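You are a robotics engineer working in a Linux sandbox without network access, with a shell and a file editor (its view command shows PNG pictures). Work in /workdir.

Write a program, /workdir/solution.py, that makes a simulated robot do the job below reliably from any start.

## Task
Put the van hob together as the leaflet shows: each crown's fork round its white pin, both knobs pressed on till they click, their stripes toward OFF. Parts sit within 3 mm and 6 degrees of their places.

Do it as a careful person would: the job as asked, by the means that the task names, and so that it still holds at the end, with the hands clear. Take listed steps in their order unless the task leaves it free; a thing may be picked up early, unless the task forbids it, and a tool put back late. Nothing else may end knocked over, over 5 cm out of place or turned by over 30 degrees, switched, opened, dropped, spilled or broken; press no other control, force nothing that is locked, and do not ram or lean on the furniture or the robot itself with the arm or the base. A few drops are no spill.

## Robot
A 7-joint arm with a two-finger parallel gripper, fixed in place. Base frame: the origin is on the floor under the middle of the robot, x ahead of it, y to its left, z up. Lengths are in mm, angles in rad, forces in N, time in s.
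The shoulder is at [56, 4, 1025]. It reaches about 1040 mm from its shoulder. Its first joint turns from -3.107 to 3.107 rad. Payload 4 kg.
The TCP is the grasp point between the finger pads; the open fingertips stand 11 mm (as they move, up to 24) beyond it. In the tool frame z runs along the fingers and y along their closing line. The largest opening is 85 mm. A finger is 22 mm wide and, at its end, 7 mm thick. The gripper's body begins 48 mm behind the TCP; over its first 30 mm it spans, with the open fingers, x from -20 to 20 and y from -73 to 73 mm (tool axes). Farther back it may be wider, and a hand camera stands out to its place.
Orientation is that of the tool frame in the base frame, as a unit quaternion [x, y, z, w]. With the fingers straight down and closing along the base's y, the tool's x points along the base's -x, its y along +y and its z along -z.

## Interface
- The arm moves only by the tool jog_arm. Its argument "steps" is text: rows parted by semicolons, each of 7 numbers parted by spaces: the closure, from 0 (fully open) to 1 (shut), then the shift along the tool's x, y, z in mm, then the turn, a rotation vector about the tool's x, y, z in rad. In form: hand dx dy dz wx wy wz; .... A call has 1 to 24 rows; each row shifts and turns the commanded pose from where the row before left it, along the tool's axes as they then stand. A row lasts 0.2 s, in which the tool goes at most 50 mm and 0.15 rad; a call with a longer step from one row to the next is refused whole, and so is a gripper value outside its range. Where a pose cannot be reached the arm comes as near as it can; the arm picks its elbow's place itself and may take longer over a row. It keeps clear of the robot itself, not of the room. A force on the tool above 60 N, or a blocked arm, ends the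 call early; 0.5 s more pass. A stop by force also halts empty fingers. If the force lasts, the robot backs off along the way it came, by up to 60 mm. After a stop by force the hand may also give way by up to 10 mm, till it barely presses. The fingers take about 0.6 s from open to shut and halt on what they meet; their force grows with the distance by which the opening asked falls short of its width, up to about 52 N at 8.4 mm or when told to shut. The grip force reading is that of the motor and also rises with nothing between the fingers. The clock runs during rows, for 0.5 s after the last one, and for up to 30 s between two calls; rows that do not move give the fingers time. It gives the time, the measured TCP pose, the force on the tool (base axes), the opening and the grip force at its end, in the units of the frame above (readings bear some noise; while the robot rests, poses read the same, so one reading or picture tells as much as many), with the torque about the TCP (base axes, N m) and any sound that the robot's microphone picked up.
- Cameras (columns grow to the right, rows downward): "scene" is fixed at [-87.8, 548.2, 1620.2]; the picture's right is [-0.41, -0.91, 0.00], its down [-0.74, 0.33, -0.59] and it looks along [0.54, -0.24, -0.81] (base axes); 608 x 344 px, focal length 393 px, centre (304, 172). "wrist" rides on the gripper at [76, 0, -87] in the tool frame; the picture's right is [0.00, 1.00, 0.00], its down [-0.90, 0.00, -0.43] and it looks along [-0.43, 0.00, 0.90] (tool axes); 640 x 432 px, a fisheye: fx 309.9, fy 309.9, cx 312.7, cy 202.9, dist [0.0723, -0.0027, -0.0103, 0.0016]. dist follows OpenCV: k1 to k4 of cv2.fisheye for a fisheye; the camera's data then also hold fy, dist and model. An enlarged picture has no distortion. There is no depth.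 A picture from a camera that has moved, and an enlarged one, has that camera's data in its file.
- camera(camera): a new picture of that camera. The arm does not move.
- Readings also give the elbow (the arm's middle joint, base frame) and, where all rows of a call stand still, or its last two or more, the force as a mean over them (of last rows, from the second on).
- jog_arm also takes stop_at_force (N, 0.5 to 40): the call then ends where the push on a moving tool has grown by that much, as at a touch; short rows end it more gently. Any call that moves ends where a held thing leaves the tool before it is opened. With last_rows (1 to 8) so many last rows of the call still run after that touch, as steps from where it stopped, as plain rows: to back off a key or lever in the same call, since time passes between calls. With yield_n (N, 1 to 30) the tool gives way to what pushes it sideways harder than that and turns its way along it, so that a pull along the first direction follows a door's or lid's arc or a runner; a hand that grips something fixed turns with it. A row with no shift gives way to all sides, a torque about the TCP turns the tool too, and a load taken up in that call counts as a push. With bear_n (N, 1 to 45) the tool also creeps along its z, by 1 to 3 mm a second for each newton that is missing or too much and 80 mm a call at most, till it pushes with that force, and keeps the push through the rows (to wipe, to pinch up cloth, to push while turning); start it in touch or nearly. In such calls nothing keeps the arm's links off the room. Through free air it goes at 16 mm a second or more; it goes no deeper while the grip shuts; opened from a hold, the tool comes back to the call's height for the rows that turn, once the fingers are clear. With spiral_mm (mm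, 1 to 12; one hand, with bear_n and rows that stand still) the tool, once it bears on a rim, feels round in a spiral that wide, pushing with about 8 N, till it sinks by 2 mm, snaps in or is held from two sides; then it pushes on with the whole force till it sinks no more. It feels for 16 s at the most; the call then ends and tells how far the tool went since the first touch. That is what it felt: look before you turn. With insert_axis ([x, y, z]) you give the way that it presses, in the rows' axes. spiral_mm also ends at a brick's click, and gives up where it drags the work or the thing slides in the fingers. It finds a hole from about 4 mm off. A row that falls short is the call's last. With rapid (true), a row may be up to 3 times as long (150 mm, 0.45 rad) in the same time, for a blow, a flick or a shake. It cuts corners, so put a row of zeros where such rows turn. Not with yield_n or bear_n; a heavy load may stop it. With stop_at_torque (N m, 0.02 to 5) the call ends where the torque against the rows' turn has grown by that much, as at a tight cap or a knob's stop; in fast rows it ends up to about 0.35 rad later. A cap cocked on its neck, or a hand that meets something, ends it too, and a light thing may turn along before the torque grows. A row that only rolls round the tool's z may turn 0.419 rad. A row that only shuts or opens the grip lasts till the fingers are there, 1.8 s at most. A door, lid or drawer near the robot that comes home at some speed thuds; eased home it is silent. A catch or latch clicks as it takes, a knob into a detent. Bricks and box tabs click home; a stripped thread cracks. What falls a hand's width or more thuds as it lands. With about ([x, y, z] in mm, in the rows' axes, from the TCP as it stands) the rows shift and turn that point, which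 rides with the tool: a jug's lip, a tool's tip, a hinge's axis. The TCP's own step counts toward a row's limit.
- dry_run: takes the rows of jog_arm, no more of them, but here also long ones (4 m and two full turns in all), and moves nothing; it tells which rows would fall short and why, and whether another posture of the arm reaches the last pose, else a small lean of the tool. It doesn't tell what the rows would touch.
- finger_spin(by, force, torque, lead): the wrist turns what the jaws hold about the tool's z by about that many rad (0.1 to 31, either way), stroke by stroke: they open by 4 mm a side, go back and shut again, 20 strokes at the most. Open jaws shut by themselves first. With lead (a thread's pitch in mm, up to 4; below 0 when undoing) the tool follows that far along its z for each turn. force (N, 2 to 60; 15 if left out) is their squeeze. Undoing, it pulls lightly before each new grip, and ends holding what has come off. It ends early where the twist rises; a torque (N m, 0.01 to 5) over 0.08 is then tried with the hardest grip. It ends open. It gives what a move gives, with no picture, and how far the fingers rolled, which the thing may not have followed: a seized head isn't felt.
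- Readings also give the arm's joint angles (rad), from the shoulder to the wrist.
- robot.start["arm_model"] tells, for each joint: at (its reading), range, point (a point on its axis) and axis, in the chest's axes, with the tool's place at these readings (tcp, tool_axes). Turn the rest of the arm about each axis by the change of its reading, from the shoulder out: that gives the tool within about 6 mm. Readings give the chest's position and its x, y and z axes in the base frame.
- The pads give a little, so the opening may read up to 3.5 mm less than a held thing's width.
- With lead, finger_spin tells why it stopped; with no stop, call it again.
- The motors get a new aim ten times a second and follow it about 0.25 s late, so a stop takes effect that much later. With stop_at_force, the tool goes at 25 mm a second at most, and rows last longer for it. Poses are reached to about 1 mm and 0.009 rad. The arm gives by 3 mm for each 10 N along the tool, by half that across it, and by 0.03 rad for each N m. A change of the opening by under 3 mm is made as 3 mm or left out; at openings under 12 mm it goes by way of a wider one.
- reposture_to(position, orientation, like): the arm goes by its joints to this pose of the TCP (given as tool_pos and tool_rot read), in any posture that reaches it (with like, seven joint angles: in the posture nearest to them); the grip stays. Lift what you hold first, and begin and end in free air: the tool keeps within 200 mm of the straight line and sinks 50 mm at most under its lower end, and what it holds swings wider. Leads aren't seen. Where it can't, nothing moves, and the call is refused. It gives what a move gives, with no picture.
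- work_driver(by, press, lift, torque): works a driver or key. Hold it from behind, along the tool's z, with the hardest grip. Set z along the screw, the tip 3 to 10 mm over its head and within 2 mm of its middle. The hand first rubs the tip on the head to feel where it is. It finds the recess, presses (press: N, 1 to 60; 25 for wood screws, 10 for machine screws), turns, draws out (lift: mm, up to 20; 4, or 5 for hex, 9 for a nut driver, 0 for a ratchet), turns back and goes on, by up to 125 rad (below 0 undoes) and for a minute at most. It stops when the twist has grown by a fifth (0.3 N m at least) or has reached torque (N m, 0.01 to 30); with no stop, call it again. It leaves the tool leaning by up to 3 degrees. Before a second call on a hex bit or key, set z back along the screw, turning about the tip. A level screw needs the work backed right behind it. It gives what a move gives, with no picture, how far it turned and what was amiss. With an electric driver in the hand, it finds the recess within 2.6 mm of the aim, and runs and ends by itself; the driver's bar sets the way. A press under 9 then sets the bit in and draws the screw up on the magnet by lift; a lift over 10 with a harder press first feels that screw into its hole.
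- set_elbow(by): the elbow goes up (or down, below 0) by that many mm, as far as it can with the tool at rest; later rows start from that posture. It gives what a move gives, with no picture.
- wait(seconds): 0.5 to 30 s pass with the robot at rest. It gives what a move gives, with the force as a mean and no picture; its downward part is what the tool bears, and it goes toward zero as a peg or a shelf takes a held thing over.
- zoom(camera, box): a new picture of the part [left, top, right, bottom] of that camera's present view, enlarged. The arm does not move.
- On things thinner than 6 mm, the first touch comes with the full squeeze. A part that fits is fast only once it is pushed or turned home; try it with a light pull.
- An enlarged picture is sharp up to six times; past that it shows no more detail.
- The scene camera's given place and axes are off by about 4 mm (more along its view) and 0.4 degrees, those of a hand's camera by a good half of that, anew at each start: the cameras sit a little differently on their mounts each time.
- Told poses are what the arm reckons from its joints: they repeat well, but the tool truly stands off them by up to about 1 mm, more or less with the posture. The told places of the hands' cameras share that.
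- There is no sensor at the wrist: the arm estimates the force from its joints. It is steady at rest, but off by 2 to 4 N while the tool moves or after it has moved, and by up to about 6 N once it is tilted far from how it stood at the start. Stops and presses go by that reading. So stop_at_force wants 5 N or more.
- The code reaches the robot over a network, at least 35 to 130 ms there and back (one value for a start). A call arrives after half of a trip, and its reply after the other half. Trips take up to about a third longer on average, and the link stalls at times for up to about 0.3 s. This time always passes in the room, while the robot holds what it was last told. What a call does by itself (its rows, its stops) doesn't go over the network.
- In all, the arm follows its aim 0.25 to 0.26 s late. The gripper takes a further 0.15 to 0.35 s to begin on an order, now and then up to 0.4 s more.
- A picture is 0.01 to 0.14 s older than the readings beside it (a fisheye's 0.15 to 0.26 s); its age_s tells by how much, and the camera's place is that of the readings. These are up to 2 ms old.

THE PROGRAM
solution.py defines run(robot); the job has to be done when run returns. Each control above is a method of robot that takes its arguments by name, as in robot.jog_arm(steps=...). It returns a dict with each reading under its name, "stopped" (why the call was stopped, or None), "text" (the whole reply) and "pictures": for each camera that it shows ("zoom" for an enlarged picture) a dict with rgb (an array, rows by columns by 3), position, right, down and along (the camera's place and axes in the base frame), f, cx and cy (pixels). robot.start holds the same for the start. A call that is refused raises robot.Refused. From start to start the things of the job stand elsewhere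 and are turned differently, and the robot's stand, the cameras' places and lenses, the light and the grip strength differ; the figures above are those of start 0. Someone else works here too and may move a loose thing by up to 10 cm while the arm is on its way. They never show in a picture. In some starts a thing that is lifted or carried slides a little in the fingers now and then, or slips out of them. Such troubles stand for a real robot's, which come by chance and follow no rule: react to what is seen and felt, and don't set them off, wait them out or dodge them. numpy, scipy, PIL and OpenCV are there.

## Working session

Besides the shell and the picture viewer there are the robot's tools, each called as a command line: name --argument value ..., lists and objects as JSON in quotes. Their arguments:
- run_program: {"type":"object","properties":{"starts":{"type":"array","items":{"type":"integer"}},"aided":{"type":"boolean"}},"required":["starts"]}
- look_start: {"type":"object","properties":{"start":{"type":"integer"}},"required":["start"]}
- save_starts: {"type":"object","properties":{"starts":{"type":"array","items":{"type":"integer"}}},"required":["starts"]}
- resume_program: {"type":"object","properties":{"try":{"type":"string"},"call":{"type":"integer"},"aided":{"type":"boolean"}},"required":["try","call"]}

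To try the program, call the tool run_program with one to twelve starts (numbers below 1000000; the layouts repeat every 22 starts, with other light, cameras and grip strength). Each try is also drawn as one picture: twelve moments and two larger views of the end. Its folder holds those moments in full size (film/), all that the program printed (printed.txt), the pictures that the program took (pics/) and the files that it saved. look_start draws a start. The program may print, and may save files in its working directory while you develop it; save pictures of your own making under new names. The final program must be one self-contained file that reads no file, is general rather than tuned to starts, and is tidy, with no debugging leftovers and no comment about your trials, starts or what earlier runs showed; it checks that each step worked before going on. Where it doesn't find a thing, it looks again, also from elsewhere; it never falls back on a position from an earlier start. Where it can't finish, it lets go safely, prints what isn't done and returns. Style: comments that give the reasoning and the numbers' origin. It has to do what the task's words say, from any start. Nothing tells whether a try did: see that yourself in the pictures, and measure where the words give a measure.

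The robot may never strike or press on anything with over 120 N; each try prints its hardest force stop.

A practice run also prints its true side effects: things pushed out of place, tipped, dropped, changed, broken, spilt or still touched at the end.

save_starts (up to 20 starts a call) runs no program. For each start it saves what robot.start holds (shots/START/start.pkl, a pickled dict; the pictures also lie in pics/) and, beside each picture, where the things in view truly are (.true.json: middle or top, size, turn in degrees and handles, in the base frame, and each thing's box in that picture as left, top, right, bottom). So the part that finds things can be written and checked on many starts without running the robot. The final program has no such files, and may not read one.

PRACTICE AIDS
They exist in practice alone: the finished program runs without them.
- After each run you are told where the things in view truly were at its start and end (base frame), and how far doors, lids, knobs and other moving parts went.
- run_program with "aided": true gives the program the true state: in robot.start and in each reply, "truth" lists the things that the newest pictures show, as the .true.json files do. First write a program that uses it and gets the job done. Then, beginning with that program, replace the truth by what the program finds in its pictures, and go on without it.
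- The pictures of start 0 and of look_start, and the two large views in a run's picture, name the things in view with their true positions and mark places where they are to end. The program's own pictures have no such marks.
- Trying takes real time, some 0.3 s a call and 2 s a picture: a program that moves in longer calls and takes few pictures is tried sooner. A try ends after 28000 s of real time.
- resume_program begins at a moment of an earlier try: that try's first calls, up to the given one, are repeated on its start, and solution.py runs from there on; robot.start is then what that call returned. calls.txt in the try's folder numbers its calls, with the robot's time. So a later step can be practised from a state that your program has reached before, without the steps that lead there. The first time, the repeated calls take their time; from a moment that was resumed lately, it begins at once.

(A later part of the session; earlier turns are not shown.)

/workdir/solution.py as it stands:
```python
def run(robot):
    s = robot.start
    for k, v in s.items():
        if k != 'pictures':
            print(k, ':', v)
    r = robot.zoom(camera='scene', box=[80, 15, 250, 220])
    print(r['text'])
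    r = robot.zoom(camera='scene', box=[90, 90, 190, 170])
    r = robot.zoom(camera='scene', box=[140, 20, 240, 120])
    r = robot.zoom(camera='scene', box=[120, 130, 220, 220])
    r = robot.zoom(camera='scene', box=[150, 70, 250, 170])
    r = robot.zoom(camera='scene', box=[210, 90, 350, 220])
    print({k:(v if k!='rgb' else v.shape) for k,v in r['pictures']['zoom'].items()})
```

View /workdir/pics/z.png

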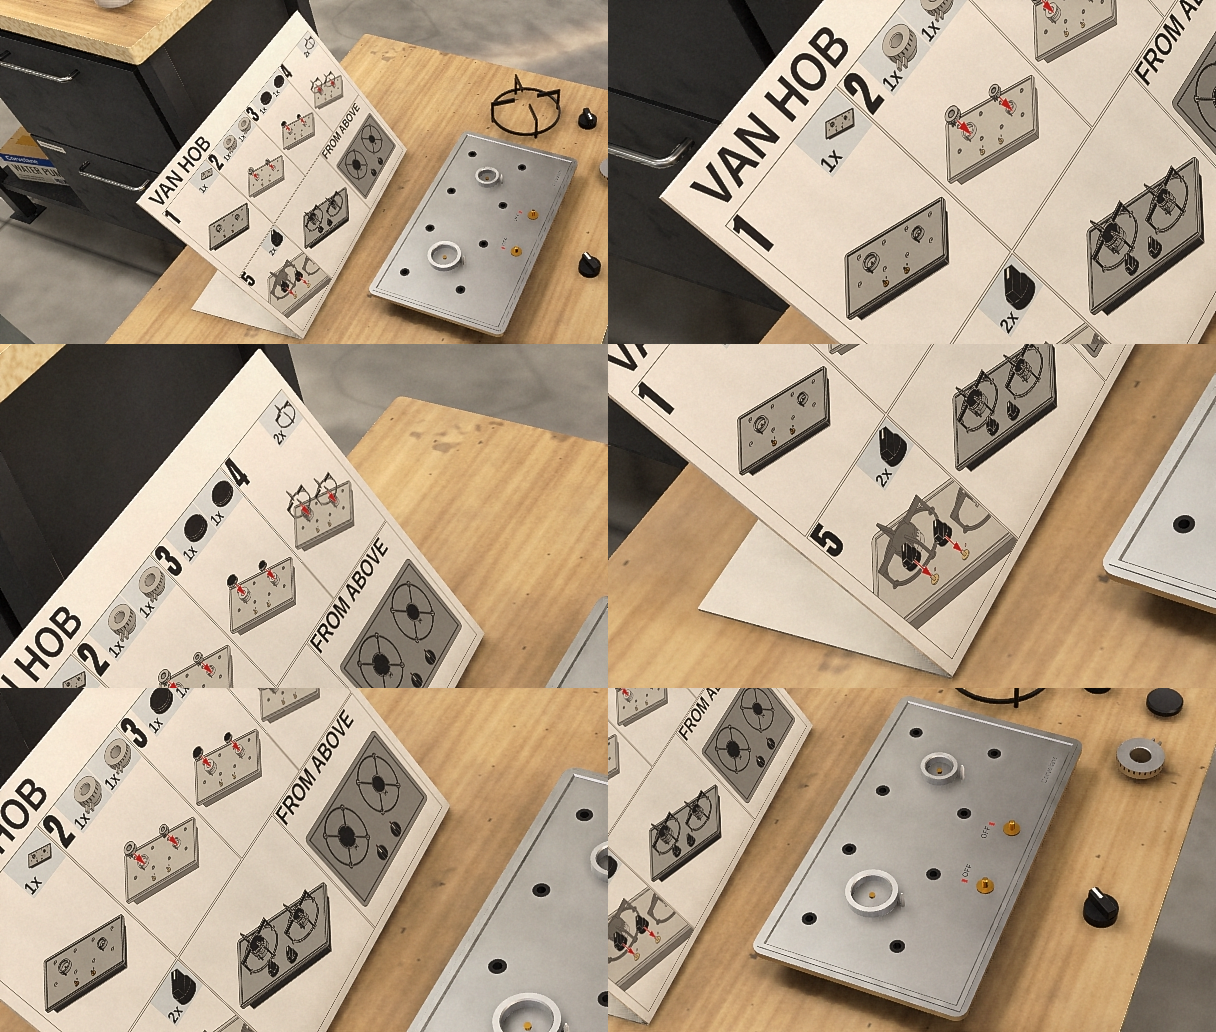

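View /workdir/pics/s0.png

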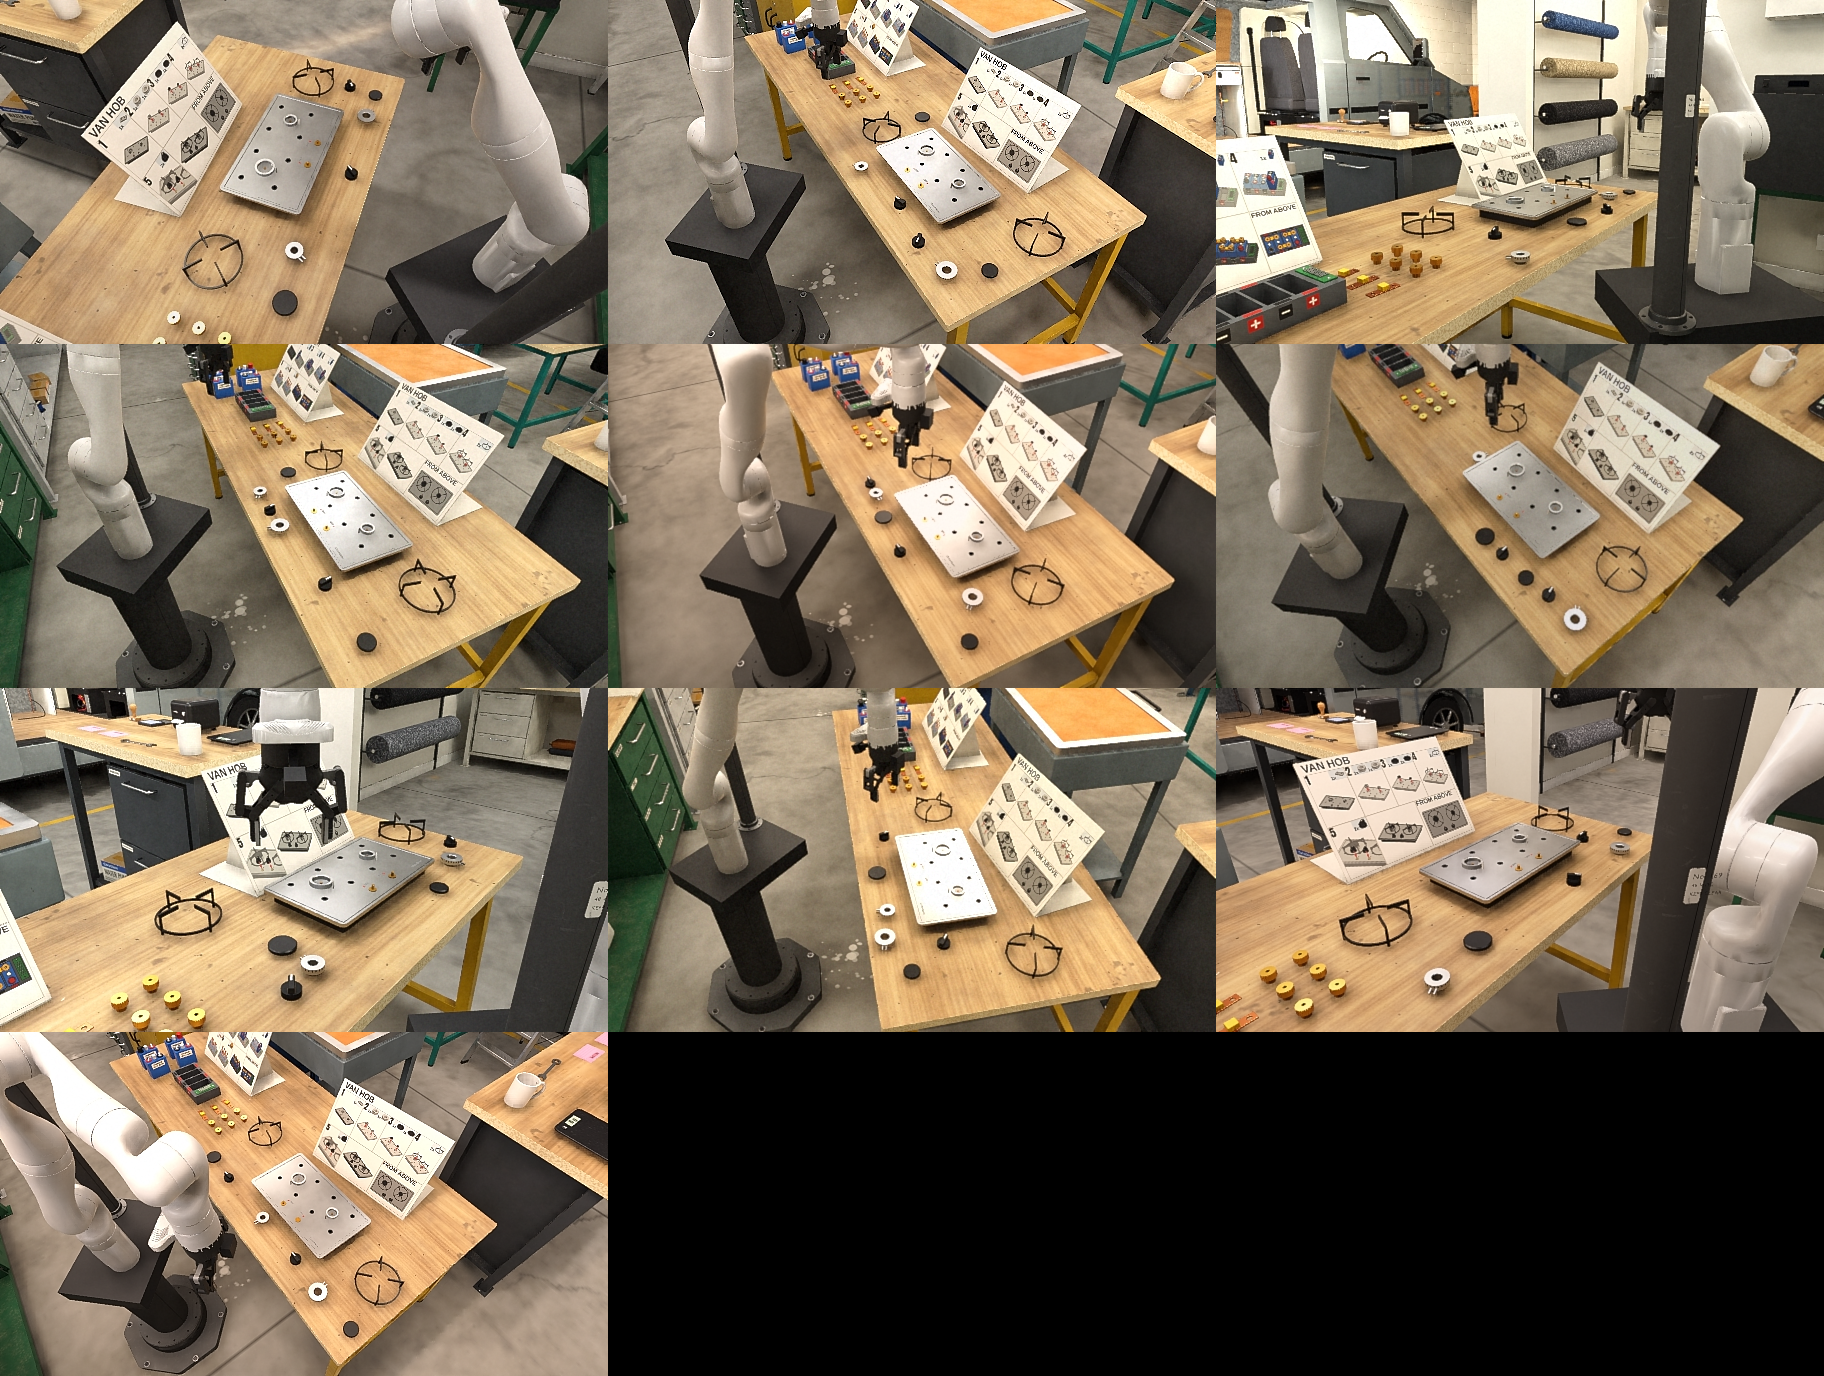

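View /workdir/pics/s1.png

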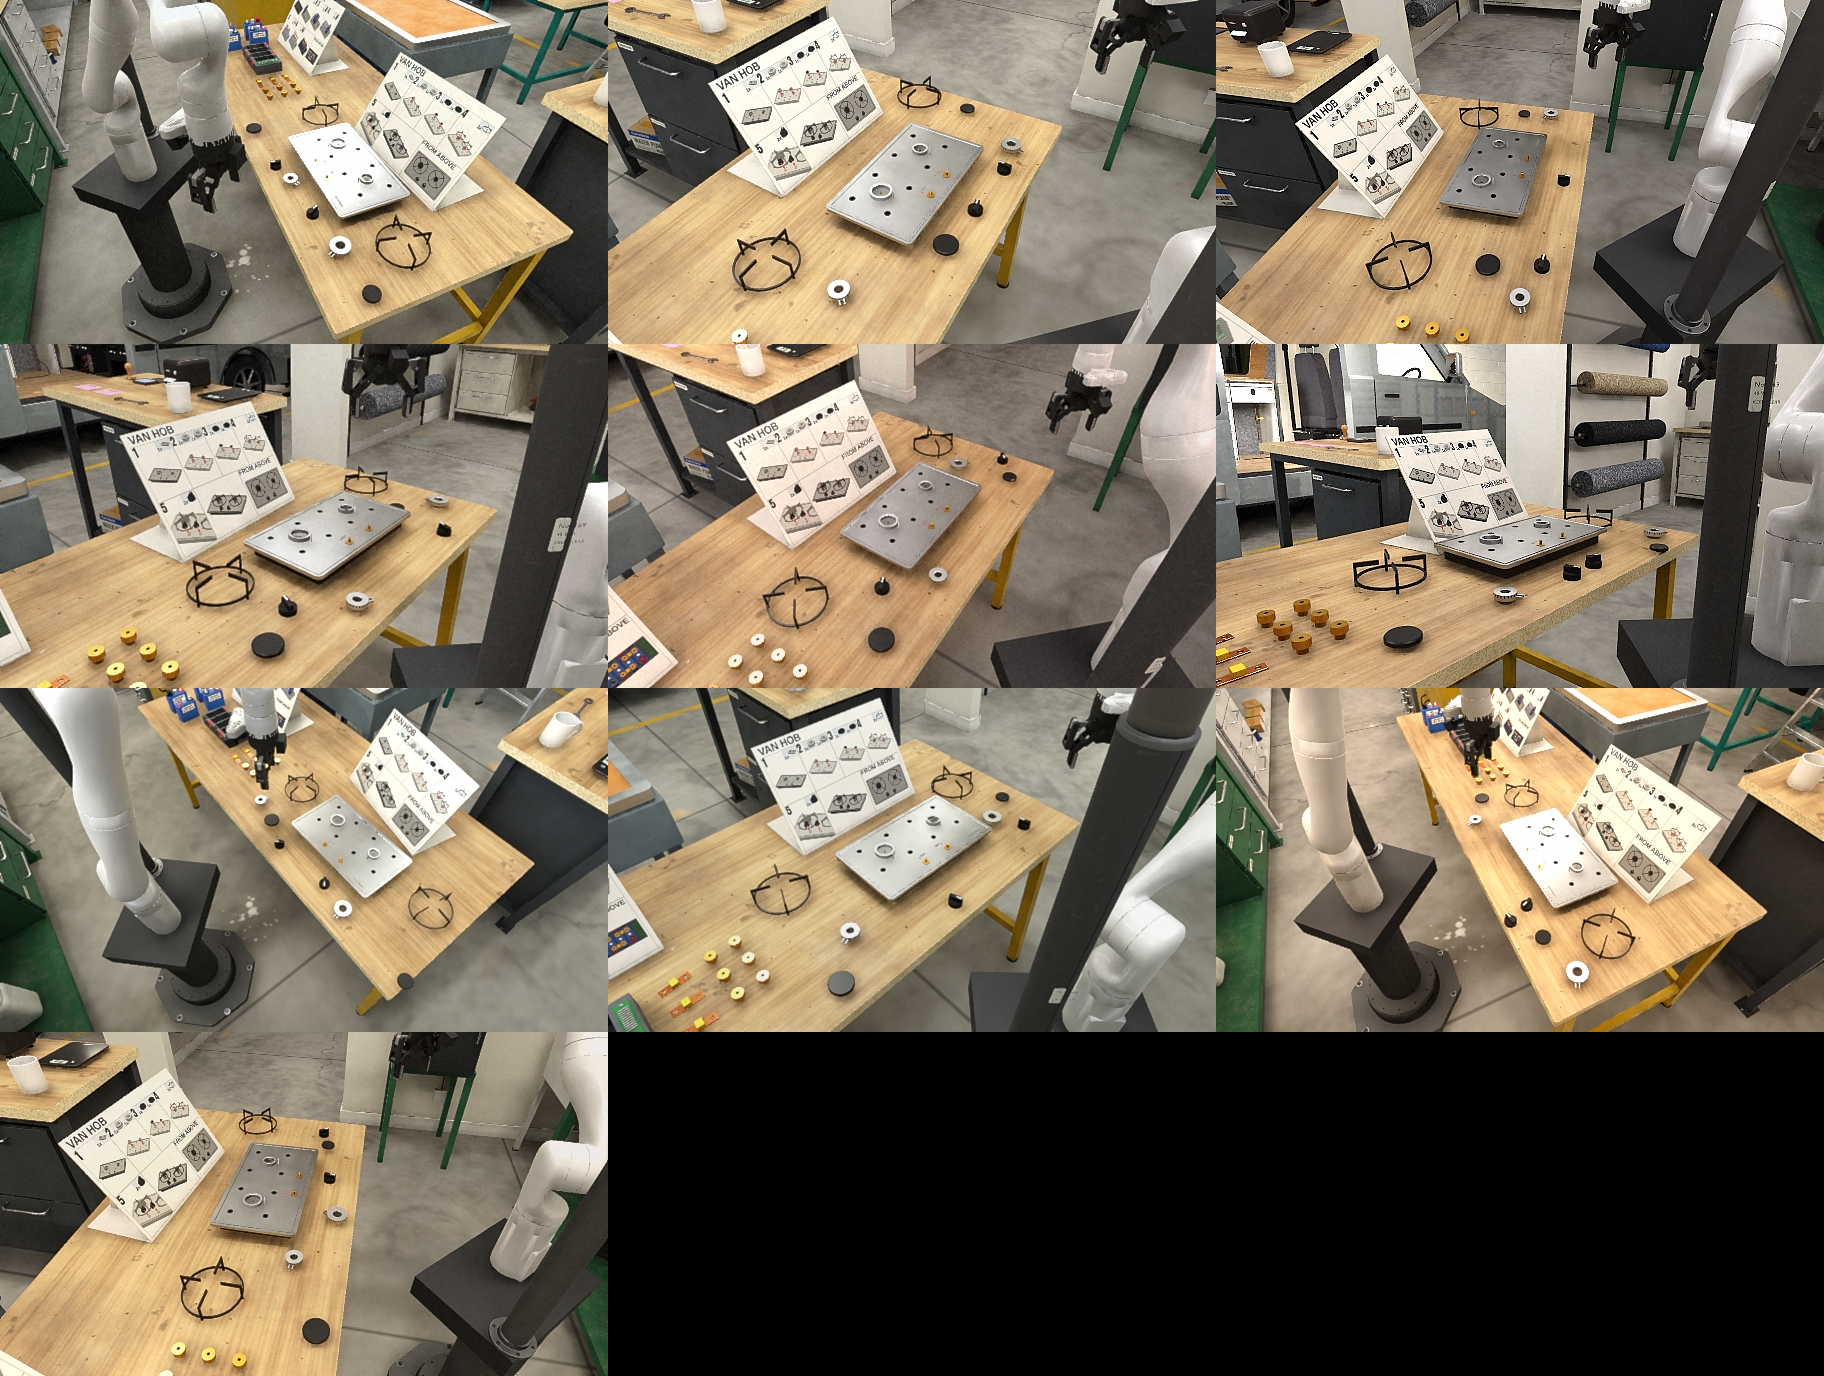

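```bash
cd /workdir; python -c "
import pickle,json,numpy as np
np.set_printoptions(suppress=True,precision=2,linewidth=200)
for k in range(20):
    s=pickle.load(open(f'shots/{k}/start.pkl','rb'))
    w=s['pictures']['wrist'];c=s['pictures']['scene']
    print(k,s['tool_pos'],s['tool_rot'],s['joint angles'],s['chest position'],np.array(s['chest axes'])[0])
    print('   scene',c['position'],c['f'],c['rgb'].shape,' wrist',w['position'],w['f'],w['cx'],w['cy'],w.get('dist'),w['rgb'].shape)
    T={}
    for cam in ('scene','wrist'):
        for t in json.load(open(f'shots/{k}/pics/000_{cam}.true.json'))['things']:
            T[(t['name'],tuple(t['centre']))]=t
    print('   ',' | '.join(f\"{t['name'].replace('burner ','').replace('pan ','').replace('hob ','')} {t['centre'][0]:.0f},{t['centre'][1]:.0f},{t['centre'][2]:.0f} {t['yaw']:.0f}\" for t in T.values()))
print(s.keys())
print(set(tuple(t['size'])+(t['name'],) for k in range(20) for t in json.load(open(f'shots/{k}/pics/000_scene.true.json'))['things']))
"
```

```text
0 [441.1, -39.1, 1040.4] [0.0, 1.0, 0.0, 0.0] [-2.342, -0.71, -1.426, 1.634, -0.703, 1.616, -2.22] [0.0, -0.2, 1024.8] [1. 0. 0.]
   scene [ -87.8  548.2 1620.2] 393.4 (344, 608, 3)  wrist [ 365.5  -39.6 1128.1] 309.9 312.7 202.9 [ 0.07 -0.   -0.01  0.  ] (432, 640, 3)
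    large crown 602,24,750 28 | large lid 188,468,747 -75 | small crown 283,399,750 -70 | small lid 672,-47,747 -128 | support 346,580,764 -128 | support 812,105,764 37 | knob 435,168,753 -82 | knob 742,6,753 80
1 [225.4, 378.3, 1038.5] [-0.001, 1.0, 0.0, 0.0] [1.131, 0.264, -0.031, 1.574, 0.009, 1.302, 1.979] [-0.1, 0.2, 1024.8] [1. 0. 0.]
   scene [ 763.8 -764.3 1751.7] 472.6 (344, 608, 3)  wrist [ 149.9  377.7 1126.3] 309.9 312.7 202.9 [ 0.07 -0.   -0.01  0.  ] (432, 640, 3)
    large crown 671,-37,750 -125 | large lid 455,606,747 28 | small crown 329,284,750 -108 | small lid 782,-6,747 -30 | support 338,489,764 -138 | support 895,140,764 30 | knob 494,165,753 60 | knob 581,40,753 177 | terminal thumb nut 168,610,751 -45 | terminal thumb nut 211,652,751 -45 | terminal thumb nut 129,649,751 -45 | terminal thumb nut 253,694,751 -45 | terminal thumb nut 171,692,751 -45 | van hob 569,301,771 -45
2 [524.6, -81.6, 997.1] [-0.001, 1.0, 0.0, 0.001] [0.325, 0.496, 0.791, 1.494, -0.36, 1.3, -2.639] [-0.1, -0.0, 1024.7] [1. 0. 0.]
   scene [-714.4  535.5 1118.8] 472.6 (344, 608, 3)  wrist [ 449.   -81.2 1084.9] 309.9 312.7 202.9 [ 0.07 -0.   -0.01  0.  ] (432, 640, 3)
    large crown 743,-29,750 134 | large lid 478,159,747 -13 | small crown 236,366,750 173 | small lid 791,-125,747 -14 | support 501,558,764 -56 | support 869,54,764 54 | knob 411,393,753 68 | knob 579,36,753 96 | van hob 640,230,771 -45
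3 [113.8, 445.5, 1036.3] [0.0, 1.0, 0.001, 0.0] [1.429, 0.347, -0.024, 1.463, 0.009, 1.33, 1.686] [0.1, -0.2, 1024.8] [1. 0. 0.]
   scene [ 744.6 -492.1 1489. ] 364.5 (344, 608, 3)  wrist [  38.7  445.2 1123.8] 309.9 312.7 202.9 [ 0.07 -0.   -0.01  0.  ] (432, 640, 3)
    large crown 401,206,750 -58 | large lid 322,475,747 122 | small crown 283,329,750 9 | small lid 727,-55,747 -126 | support 412,594,764 72 | support 832,134,764 -13 | knob 347,269,753 -35 | knob 593,63,753 -37 | terminal thumb nut 168,610,751 -45 | terminal thumb nut 129,649,751 -45 | terminal thumb nut 211,652,751 -45 | terminal thumb nut 171,692,751 -45 | copper cell link 71,707,746 -49 | terminal thumb nut 253,694,751 -45 | terminal thumb nut 213,734,751 -45 | copper cell link 113,750,746 -44
4 [439.1, 135.9, 1099.4] [-0.001, 1.0, 0.0, 0.0] [-0.429, 0.426, -1.19, 1.417, 0.394, 1.56, 2.41] [-0.0, 0.1, 1024.9] [1. 0. 0.]
   scene [ 742.1 -728.4 1770.4] 472.6 (344, 608, 3)  wrist [ 362.8  136.  1187.4] 309.9 312.7 202.9 [ 0.07 -0.   -0.01  0.  ] (432, 640, 3)
    large crown 651,23,750 -1 | large lid 316,243,747 -87 | small crown 260,330,750 50 | small lid 674,-98,747 -44 | support 384,530,764 149 | support 805,130,764 -53 | knob 215,383,753 43 | knob 413,126,753 51 | van hob 534,265,771 -45
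5 [445.6, 311.2, 1053.3] [0.0, 1.0, 0.0, 0.001] [0.646, 0.452, -0.049, 1.248, 0.023, 1.44, 2.449] [0.1, 0.1, 1024.7] [1. 0. 0.]
   scene [ 591.2 -437.3 1700.5] 394.5 (344, 608, 3)  wrist [ 370.4  311.1 1140.8] 309.9 312.7 202.9 [ 0.07 -0.   -0.01  0.  ] (432, 640, 3)
    large crown 687,-84,750 172 | large lid 425,125,747 -118 | small crown 363,417,750 132 | small lid 554,12,747 131 | support 426,607,764 -96 | support 804,67,764 -84 | knob 481,77,753 -36 | knob 617,-29,753 -26 | van hob 534,265,771 -45 | leaflet 808,406,873 -46
6 [220.1, 390.7, 1024.6] [-0.002, 1.0, 0.0, 0.001] [1.161, 0.295, -0.024, 1.578, 0.009, 1.269, 1.958] [0.1, -0.1, 1024.8] [1. 0. 0.]
   scene [-380.3  424.9 1276.6] 472.6 (344, 608, 3)  wrist [ 144.6  389.8 1112.5] 309.9 312.7 202.9 [ 0.07 -0.   -0.01  0.  ] (432, 640, 3)
    large crown 675,-47,750 -56 | large lid 349,403,747 -133 | small crown 285,356,750 120 | small lid 541,36,747 -91 | support 462,591,764 92 | support 872,35,764 138 | knob 227,393,753 -94 | knob 794,-84,753 95 | terminal thumb nut 168,539,751 -45 | terminal thumb nut 211,581,751 -45 | terminal thumb nut 129,578,751 -45 | terminal thumb nut 171,621,751 -45 | terminal thumb nut 253,624,751 -45 | terminal thumb nut 214,663,751 -45 | copper cell link 71,636,746 -49 | copper cell link 113,679,746 -44
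7 [484.7, 245.4, 1040.8] [-0.001, 1.0, 0.0, 0.0] [0.26, 0.483, -0.435, 1.288, 0.199, 1.412, 2.461] [-0.1, 0.0, 1024.8] [1. 0. 0.]
   scene [1138.  -592.5 1738.5] 472.6 (344, 608, 3)  wrist [ 408.9  244.7 1128.4] 309.9 312.7 202.9 [ 0.07 -0.   -0.01  0.  ] (432, 640, 3)
    large crown 639,18,750 33 | large lid 464,214,747 -135 | small crown 580,100,750 -58 | small lid 752,-21,747 -77 | support 434,585,764 -125 | support 978,194,764 -109 | knob 376,368,753 -31 | knob 770,99,753 7 | van hob 640,301,771 -45
8 [459.3, -11.2, 1084.2] [0.0, 1.0, -0.001, 0.0] [2.208, -0.778, 1.342, 1.522, 0.773, 1.766, 2.374] [0.0, 0.0, 1024.8] [1. 0. 0.]
   scene [-362.6  344.8 1263.5] 428.6 (344, 608, 3)  wrist [ 384.1  -11.  1171.8] 309.9 312.7 202.9 [ 0.07 -0.   -0.01  0.  ] (432, 640, 3)
    large crown 668,-60,750 35 | large lid 308,343,747 -31 | small crown 199,415,750 -105 | small lid 781,-109,747 -31 | support 380,541,764 161 | support 874,93,764 76 | knob 754,26,753 45 | knob 516,107,753 167 | van hob 605,265,771 -45
9 [454.5, -116.7, 1052.8] [-0.001, 1.0, -0.001, 0.0] [0.154, 0.271, 0.59, 1.559, -0.152, 1.36, -2.691] [-0.0, -0.1, 1024.7] [1. 0. 0.]
   scene [ 668.3 -390.2 1705.1] 337.9 (344, 608, 3)  wrist [ 378.6 -116.9 1140.7] 309.9 312.7 202.9 [ 0.07 -0.   -0.01  0.  ] (432, 640, 3)
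    large crown 670,-32,750 146 | large lid 221,441,747 170 | small crown 456,189,750 -47 | small lid 768,-126,747 40 | support 390,588,764 -103 | support 840,18,764 -140 | knob 302,351,753 53 | knob 588,63,753 42
10 [510.1, -188.1, 997.8] [-0.001, 1.0, 0.0, 0.0] [0.016, 0.511, 0.672, 1.431, -0.321, 1.311, -2.464] [0.2, -0.2, 1024.9] [1. 0. 0.]
   scene [ 848.4 -602.3 1506. ] 371.8 (344, 608, 3)  wrist [ 434.6 -187.8 1085.5] 309.9 312.7 202.9 [ 0.07 -0.   -0.01  0.  ] (432, 640, 3)
    large crown 718,-52,750 -22 | large lid 278,329,747 111 | small crown 512,129,750 71 | small lid 825,-141,747 -110 | support 466,498,764 173 | support 863,19,764 166 | knob 435,178,753 126 | knob 614,35,753 -19
11 [447.4, -102.6, 1099.3] [0.002, 1.0, 0.003, 0.001] [-0.035, 0.209, 0.297, 1.457, -0.066, 1.485, -2.813] [0.1, -0.1, 1024.9] [1. 0. 0.]
   scene [-221.3  483.3 1515.9] 472.6 (344, 608, 3)  wrist [ 372.1 -103.  1187. ] 309.9 312.7 202.9 [ 0.07 -0.   -0.01  0.  ] (432, 640, 3)
    large crown 676,-33,750 -62 | large lid 402,241,747 125 | small crown 336,476,750 -86 | small lid 886,17,747 60 | support 449,609,764 93 | support 988,136,764 179 | knob 485,143,753 -124 | knob 602,22,753 -49
12 [459.7, -25.1, 1054.1] [0.0, 1.0, 0.0, 0.001] [2.152, -0.768, 1.412, 1.604, 0.759, 1.656, 2.423] [0.1, -0.1, 1024.9] [1. 0. 0.]
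   scene [-240.7  679.9 1442.4] 379.7 (344, 608, 3)  wrist [ 383.6  -24.5 1141.5] 309.9 312.7 202.9 [ 0.07 -0.   -0.01  0.  ] (432, 640, 3)
    large crown 731,-58,750 -174 | large lid 259,452,747 -10 | small crown 140,441,750 -111 | small lid 790,14,747 3 | support 363,616,764 -50 | support 853,165,764 106 | knob 194,350,753 -139 | knob 408,125,753 144 | van hob 534,265,771 -45
13 [415.5, 200.6, 1079.9] [-0.001, 1.0, 0.001, 0.001] [0.049, 0.29, -0.63, 1.466, 0.171, 1.438, 2.463] [-0.1, 0.0, 1024.7] [1. 0. 0.]
   scene [-391.6  415.7 1269.7] 446.5 (344, 608, 3)  wrist [ 339.8  201.1 1167.5] 309.9 312.7 202.9 [ 0.07 -0.   -0.01  0.  ] (432, 640, 3)
    large crown 716,-58,750 139 | large lid 181,424,747 -120 | small crown 279,249,750 11 | small lid 690,64,747 70 | support 358,516,764 100 | support 855,115,764 144 | knob 278,386,753 -67 | knob 547,-17,753 -67 | van hob 534,265,771 -45
14 [537.4, -78.5, 1003.4] [0.0, 1.0, 0.0, 0.0] [0.271, 0.504, 0.705, 1.433, -0.328, 1.325, -2.69] [-0.1, 0.1, 1024.7] [1. 0. 0.]
   scene [-243.1  472.8 1508.5] 407.5 (344, 608, 3)  wrist [ 462.4  -78.6 1091.2] 309.9 312.7 202.9 [ 0.07 -0.   -0.01  0.  ] (432, 640, 3)
    large crown 783,111,750 16 | large lid 211,446,747 -106 | small crown 354,289,750 66 | small lid 691,-23,747 -116 | support 343,617,764 -46 | support 910,169,764 -133 | knob 346,425,753 -111 | knob 786,-36,753 82 | van hob 569,301,771 -45
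15 [432.2, -36.3, 1081.3] [0.002, 1.0, 0.001, 0.001] [2.018, -0.646, 1.403, 1.607, 0.635, 1.641, 2.536] [-0.2, -0.0, 1024.7] [1. 0. 0.]
   scene [-525.6  427.6 1078.8] 472.6 (344, 608, 3)  wrist [ 356.1  -36.2 1169.2] 309.9 312.7 202.9 [ 0.07 -0.   -0.01  0.  ] (432, 640, 3)
    large crown 651,-18,750 15 | large lid 112,549,747 11 | small crown 249,389,750 -15 | small lid 526,19,747 149 | support 358,613,764 65 | support 780,136,764 124 | knob 360,257,753 147 | knob 428,198,753 -154
16 [355.1, 318.2, 1075.8] [0.0, 1.0, 0.0, 0.0] [0.794, 0.297, -0.033, 1.41, 0.009, 1.436, 2.313] [0.1, 0.0, 1024.9] [1. 0. 0.]
   scene [ 536.  -330.  1701.8] 330.0 (344, 608, 3)  wrist [ 279.2  317.9 1163.4] 309.9 312.7 202.9 [ 0.07 -0.   -0.01  0.  ] (432, 640, 3)
    large crown 595,91,750 -36 | large lid 318,423,747 5 | small crown 265,511,750 134 | small lid 782,-97,747 15 | support 410,587,764 103 | support 869,132,764 -98 | knob 534,180,753 178 | knob 363,319,753 94 | van hob 605,336,771 -45
17 [459.0, -31.3, 1071.0] [0.001, 1.0, -0.001, 0.001] [2.136, -0.744, 1.407, 1.56, 0.74, 1.688, 2.461] [-0.2, 0.3, 1024.8] [1. 0. 0.]
   scene [-332.9  331.6 1542.6] 433.1 (344, 608, 3)  wrist [ 382.4  -31.1 1158.7] 309.9 312.7 202.9 [ 0.07 -0.   -0.01  0.  ] (432, 640, 3)
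    large crown 678,117,750 111 | large lid 125,484,747 -159 | small crown 247,483,750 -111 | small lid 784,69,747 107 | support 368,662,764 68 | support 839,224,764 -112 | knob 353,238,753 152 | knob 650,24,753 -33
18 [297.4, 351.0, 1037.9] [-0.001, 1.0, 0.0, 0.0] [0.956, 0.29, -0.024, 1.541, 0.007, 1.311, 2.162] [-0.1, -0.0, 1024.7] [1. 0. 0.]
   scene [ 682.4 -417.1 1560.9] 343.4 (344, 608, 3)  wrist [ 221.2  350.4 1125.8] 309.9 312.7 202.9 [ 0.07 -0.   -0.01  0.  ] (432, 640, 3)
    large crown 693,-26,750 14 | large lid 186,550,747 -51 | small crown 216,413,750 -31 | small lid 583,49,747 80 | support 327,612,764 -51 | support 742,108,764 131 | knob 509,133,753 161 | knob 484,68,753 60 | van hob 534,336,771 -45 | terminal thumb nut 133,645,751 -45
19 [459.7, 3.8, 1074.4] [0.0, 1.0, 0.0, 0.0] [-0.841, 0.7, -1.625, 1.496, 0.702, 1.663, 2.421] [-0.0, 0.1, 1024.8] [1. 0. 0.]
   scene [-145.9  747.6 1454.4] 386.7 (344, 608, 3)  wrist [ 383.6    4.1 1162.4] 309.9 312.7 202.9 [ 0.07 -0.   -0.01  0.  ] (432, 640, 3)
    large crown 419,249,750 120 | large lid 176,488,747 -130 | small crown 352,426,750 -141 | small lid 705,54,747 166 | support 380,618,764 180 | support 950,181,764 -27 | knob 558,160,753 123 | knob 772,20,753 168
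dict_keys(['stopped', 'text', 'time_s', 'tool_pos', 'tool_rot', 'force', 'moment', 'finger_gap', 'finger_force', 'joint angles', 'elbow', 'chest position', 'chest axes', 'pictures', 'arm_model'])
{(36.0, 36.0, 26.0, 'hob knob'), (380.0, 220.0, 62.0, 'van hob'), (56.0, 56.0, 14.0, 'large burner lid'), (44.0, 44.0, 14.0, 'small burner lid'), (66.0, 18.0, 13.0, 'copper cell link'), (136.0, 136.0, 49.0, 'pan support'), (25.0, 25.0, 22.0, 'terminal thumb nut'), (42.0, 53.0, 20.0, 'small burner crown'), (420.0, 193.0, 265.0, 'hob leaflet'), (54.0, 65.0, 20.0, 'large burner crown')}
```

```bash
cd /workdir; python -c "
from PIL import Image
ims=[Image.open(f'shots/{k}/pics/000_wrist.png') for k in range(20)]
W=Image.new('RGB',(400*5,270*4))
for k,i in enumerate(ims): W.paste(i.resize((400,270)),((k%5)*400,(k//5)*270))
W.save(f'pics/w.png')
"
```

```text
(no output)
```

View /workdir/pics/w.png

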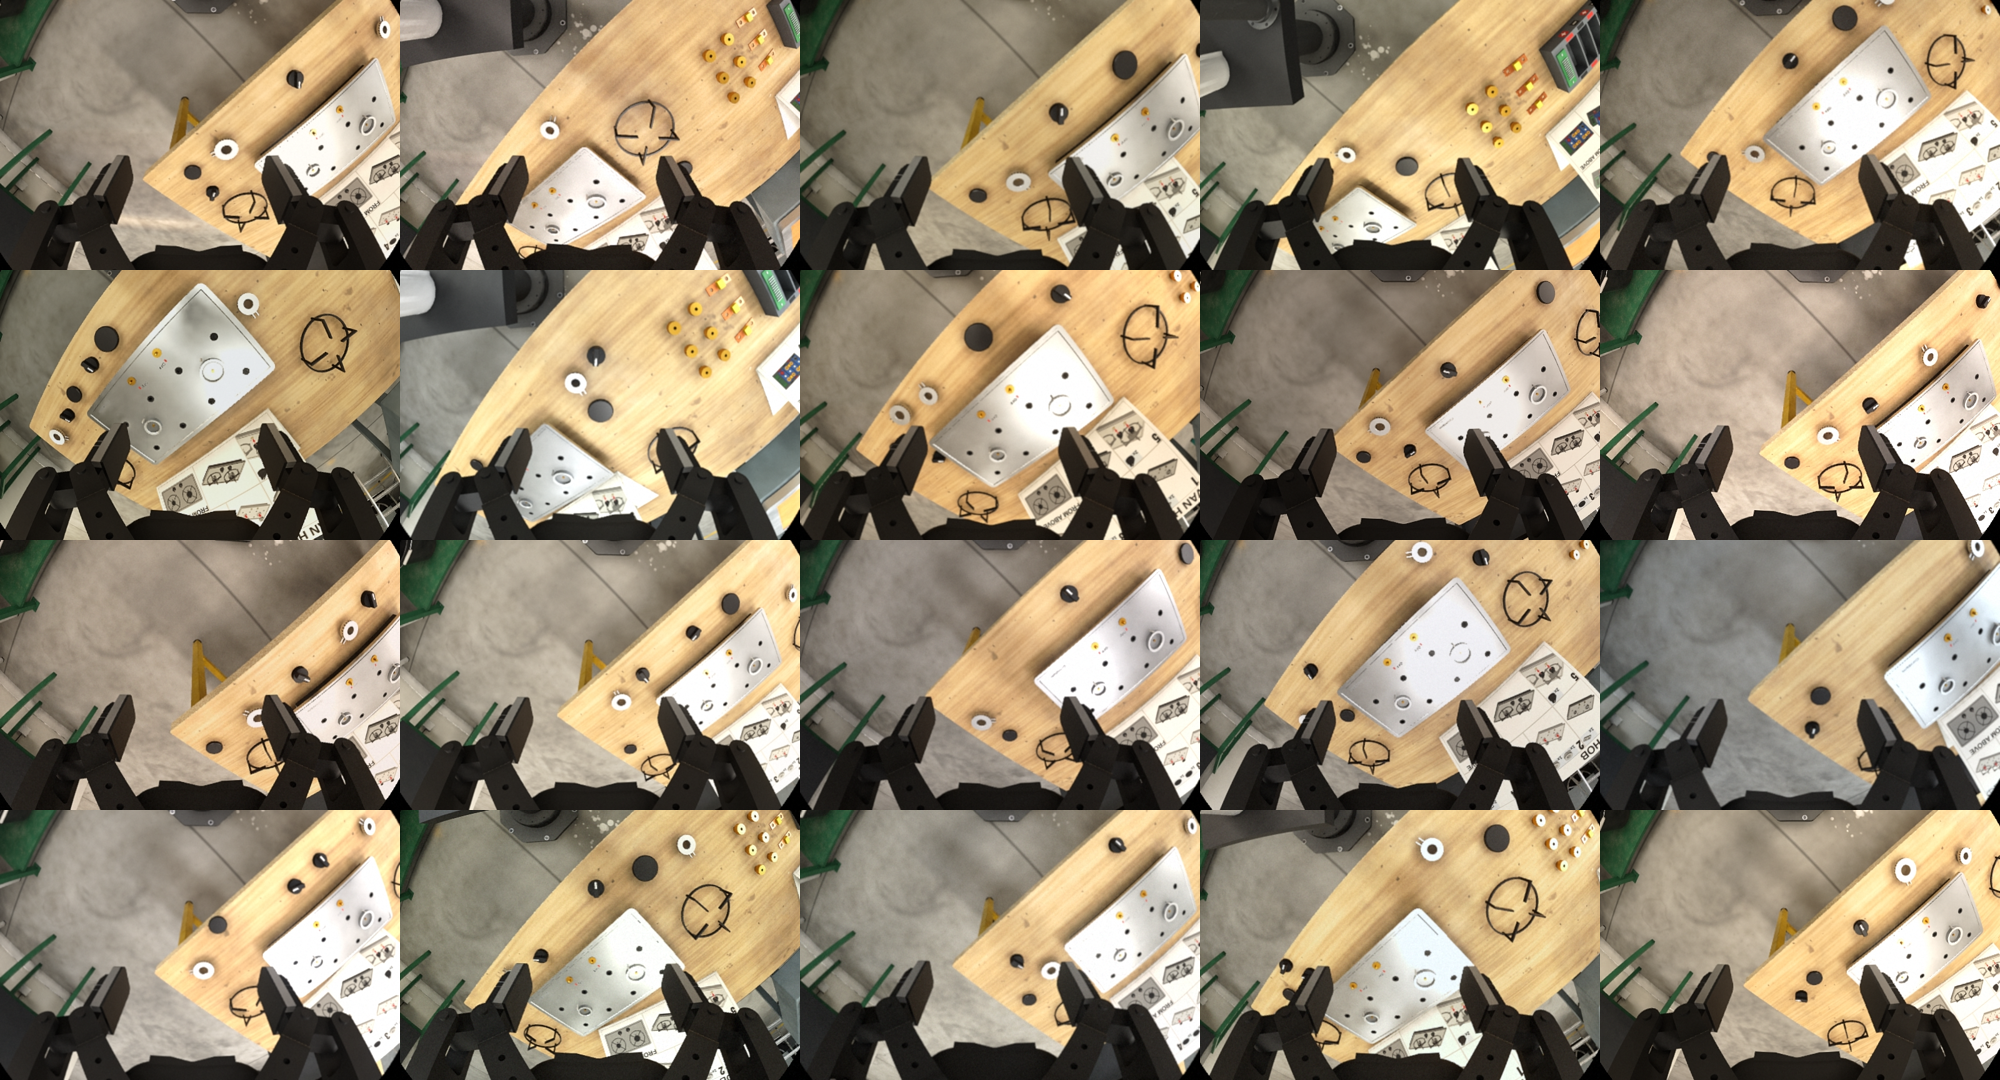

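```bash
mkdir -p /workdir/dev; cd /workdir; cat > dev/base0.py <<'EOF'
import numpy as np, cv2, pickle, os, time
from scipy.spatial.transform import Rotation as Rot
np.set_printoptions(suppress=True, precision=2, linewidth=200)
DOWN = np.diag([-1., 1., -1.])
def down(yaw, pitch=0.0):
    return Rot.from_euler('z', yaw, degrees=True).as_matrix() @ DOWN @ Rot.from_euler('y', pitch, degrees=True).as_matrix()
class Arm:
    def __init__(s, robot):
        s.r = robot; s.last = robot.start; s.hand = 0.0
    @property
    def p(s): return np.array(s.last['tool_pos'], float)
    @property
    def R(s): return Rot.from_quat(s.last['tool_rot']).as_matrix()
    def move(s, p, R, step=45., turn=0.14, **kw):
        p = np.array(p, float)
        p0, R0 = s.p, s.R
        rv = Rot.from_matrix(R0.T @ R).as_rotvec()
        n = int(max(1, np.ceil(np.linalg.norm(p - p0) / step), np.ceil(np.linalg.norm(rv) / turn)))
        rows = []
        for i in range(n):
            Ri = R0 @ Rot.from_rotvec(rv * i / n).as_matrix()
            d = Ri.T @ (p - p0) / n
            rows.append('%.3f %.3f %.3f %.3f %.5f %.5f %.5f' % (s.hand, *d, *(rv / n)))
        for i in range(0, n, 24):
            s.last = s.r.jog_arm(steps='; '.join(rows[i:i + 24]), **kw)
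        print('move', p, '->', s.p - p, 'rot err', np.degrees(Rot.from_matrix(R.T @ s.R).as_rotvec()), s.last['stopped'], 't', s.last['time_s'], s.last['joint angles'], list(s.last['pictures']))
        return s.last
EOF
cat dev/base0.py > solution.py; cat >> solution.py <<'EOF'
def run(robot):
    print(os.getcwd(), os.listdir('.'), os.path.exists('/workdir/dev'))
    a = Arm(robot)
    a.move([500, 230, 1080], down(45))
    print(a.last['text']); print(a.last['truth'])
    r = robot.camera(camera='wrist'); print(r['text']); print(r.get('truth'))
    a.move([570, 300, 980], down(45))
    r = robot.camera(camera='wrist')
    r = robot.zoom(camera='wrist', box=[160, 100, 480, 316]); print(r['text'])
    print({k:(v if k!='rgb' else v.shape) for k,v in r['pictures']['zoom'].items()})
    a.move([570-60, 300+60, 900], down(45))
    r = robot.camera(camera='wrist')
    r = robot.zoom(camera='wrist', box=[210, 140, 420, 282])
    a.move([570+60, 300-60, 900], down(45))
    r = robot.camera(camera='wrist')
    r = robot.zoom(camera='wrist', box=[210, 140, 420, 282])
    a.move([570-50, 300-50, 880], down(45))
    r = robot.camera(camera='wrist')
    r = robot.zoom(camera='wrist', box=[210, 140, 420, 282])
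    for t in robot.start['truth']:
        c = t['centre']
        a.move([a.p[0], a.p[1], 930], down(45))
        a.move([c[0], c[1], 930], down(45))
        a.move([c[0]+10, c[1]+10, 860 if 'support' in t['name'] else 840], down(45))
        r = robot.camera(camera='wrist')
        r = robot.zoom(camera='wrist', box=[160, 60, 480, 276] if 'support' in t['name'] else [230, 110, 400, 225])
EOF
```

```text
(no output)
```

run_program --starts '[0]' --aided true

```text
start 0: the program ran to its end; ended at 60 s after 54 calls; force stops 0; side effects: none; picture: runs/003_start0/film.png
truly, at the start (base frame, mm): large burner crown middle [602.0, 24.0, 750.0], turned 28.0 degrees; large burner lid middle [188.0, 468.0, 747.0], turned -75.0 degrees; small burner crown middle [283.0, 399.0, 750.0], turned -70.0 degrees; small burner lid middle [672.0, -47.0, 747.0], turned -128.0 degrees; pan support middle [346.0, 580.0, 764.0], turned -128.0 degrees; pan support middle [812.0, 105.0, 764.0], turned 37.0 degrees; hob knob middle [435.0, 168.0, 753.0], turned -82.0 degrees; hob knob middle [742.0, 6.0, 753.0], turned 80.0 degrees
truly, at the end (base frame, mm): large burner crown middle [602.0, 24.0, 750.0], turned 28.0 degrees; large burner lid middle [188.0, 468.0, 747.0], turned -75.0 degrees; small burner crown middle [283.0, 399.0, 750.0], turned -70.0 degrees; small burner lid middle [672.0, -47.0, 747.0], turned -128.0 degrees; pan support middle [346.0, 580.0, 764.0], turned -128.0 degrees; pan support middle [812.0, 105.0, 764.0], turned 37.0 degrees; hob knob middle [435.0, 168.0, 753.0], turned -82.0 degrees; hob knob middle [742.0, 6.0, 753.0], turned 80.0 degrees; van hob middle [569.0, 301.0, 771.0], turned -45.0 degrees
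.2 930. ] -> [-0.6  0.9 -0.8] rot err [-0.17 -0.19 -0.03] None t 25.4 [-1.297, -0.768, -2.051, 1.485, -0.695, 1.307, -3.042] []
move [283. 399. 930.] -> [ 0.3 -1.8 -0.6] rot err [0.21 0.09 0.33] None t 26.8 [-1.415, -0.763, -1.894, 1.628, -0.742, 1.307, -2.716] []
move [293. 409. 840.] -> [-0.5  0.5 -0.2] rot err [-0.11 -0.04 -0.18] None t 28.1 [-1.492, -0.901, -2.011, 1.695, -0.89, 1.152, -2.615] []
move [292.5 409.5 930. ] -> [0.  0.1 1.3] rot err [-0.21 -0.09 -0.18] None t 29.6 [-1.454, -0.775, -1.92, 1.578, -0.747, 1.325, -2.721] []
move [672. -47. 930.] -> [-0.6  0.8  2. ] rot err [ 0.26 -0.02  0.23] None t 33.8 [-2.882, -0.97, -2.129, 0.965, -0.775, 1.529, -1.848] []
move [682. -37. 840.] -> [-0.6 -0.4 -0.6] rot err [-0.15  0.06 -0.18] None t 35.7 [-2.868, -1.087, -2.173, 1.042, -0.838, 1.375, -1.813] []
move [681.4 -37.4 930. ] -> [ 0.2 -0.1  0.1] rot err [-0.15  0.06 -0.18] None t 37.0 [-2.894, -0.995, -2.142, 0.904, -0.782, 1.555, -1.876] []
move [346. 580. 930.] -> [ 1.7  0.9 -2.7] rot err [0.49 0.33 0.44] None t 41.1 [-1.745, -1.119, -1.911, 0.731, -1.016, 1.7, -3.072] []
move [356. 590. 860.] -> [0.3 0.2 0.4] rot err [-0.3   0.12 -0.13] None t 42.1 [-1.742, -1.204, -1.93, 0.794, -1.068, 1.59, -3.025] []
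move [356.3 590.2 930. ] -> [ 0.1 -0.5 -0.4] rot err [-0.06 -0.15 -0.18] None t 43.4 [-1.763, -1.18, -1.726, 0.667, -1.21, 1.778, -3.058] []
move [812. 105. 930.] -> [-69.4  71.6  -0.1] rot err [ 0.24 -0.27 -0.18] None t 47.5 [-2.894, -1.253, -1.838, 0.038, -1.292, 1.871, -2.564] []
move [822. 115. 860.] -> [-74.5  56.5  64.1] rot err [ 0.43 -0.44 -0.13] None t 49.2 [-2.909, -1.264, -1.84, 0.019, -1.293, 1.861, -2.566] []
move [747.5 171.5 930. ] -> [-2.5 -1.  -0.7] rot err [ 0.28 -0.38 -0.03] None t 50.5 [-2.904, -1.255, -1.838, 0.035, -1.292, 1.869, -2.557] []
move [435. 168. 930.] -> [2.7 0.9 2.5] rot err [-0.36 -0.03  0.33] None t 53.8 [-1.927, -0.927, -1.527, 1.763, -0.932, 1.497, -1.826] []
move [445. 178. 840.] -> [-0.5  0.6  0.1] rot err [-0.03  0.36 -0.28] None t 55.0 [-1.962, -1.073, -1.662, 1.848, -1.101, 1.363, -1.756] []
move [444.5 178.6 930. ] -> [-0.4 -0.1 -0.3] rot err [ 0.04 -0.11  0.33] None t 56.9 [-1.923, -0.946, -1.532, 1.74, -0.951, 1.503, -1.85] []
move [742.   6. 930.] -> [ 0.5  2.  -1.4] rot err [-0.51  0.04 -0.28] None t 59.2 [-2.971, -1.196, -1.848, 0.433, -1.169, 1.806, -2.098] []
move [752.  16. 840.] -> [ 0.1 -1.7  1.1] rot err [ 0.19 -0.17  0.23] None t 60.2 [-2.899, -1.3, -1.845, 0.588, -1.197, 1.644, -2.039] []
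```

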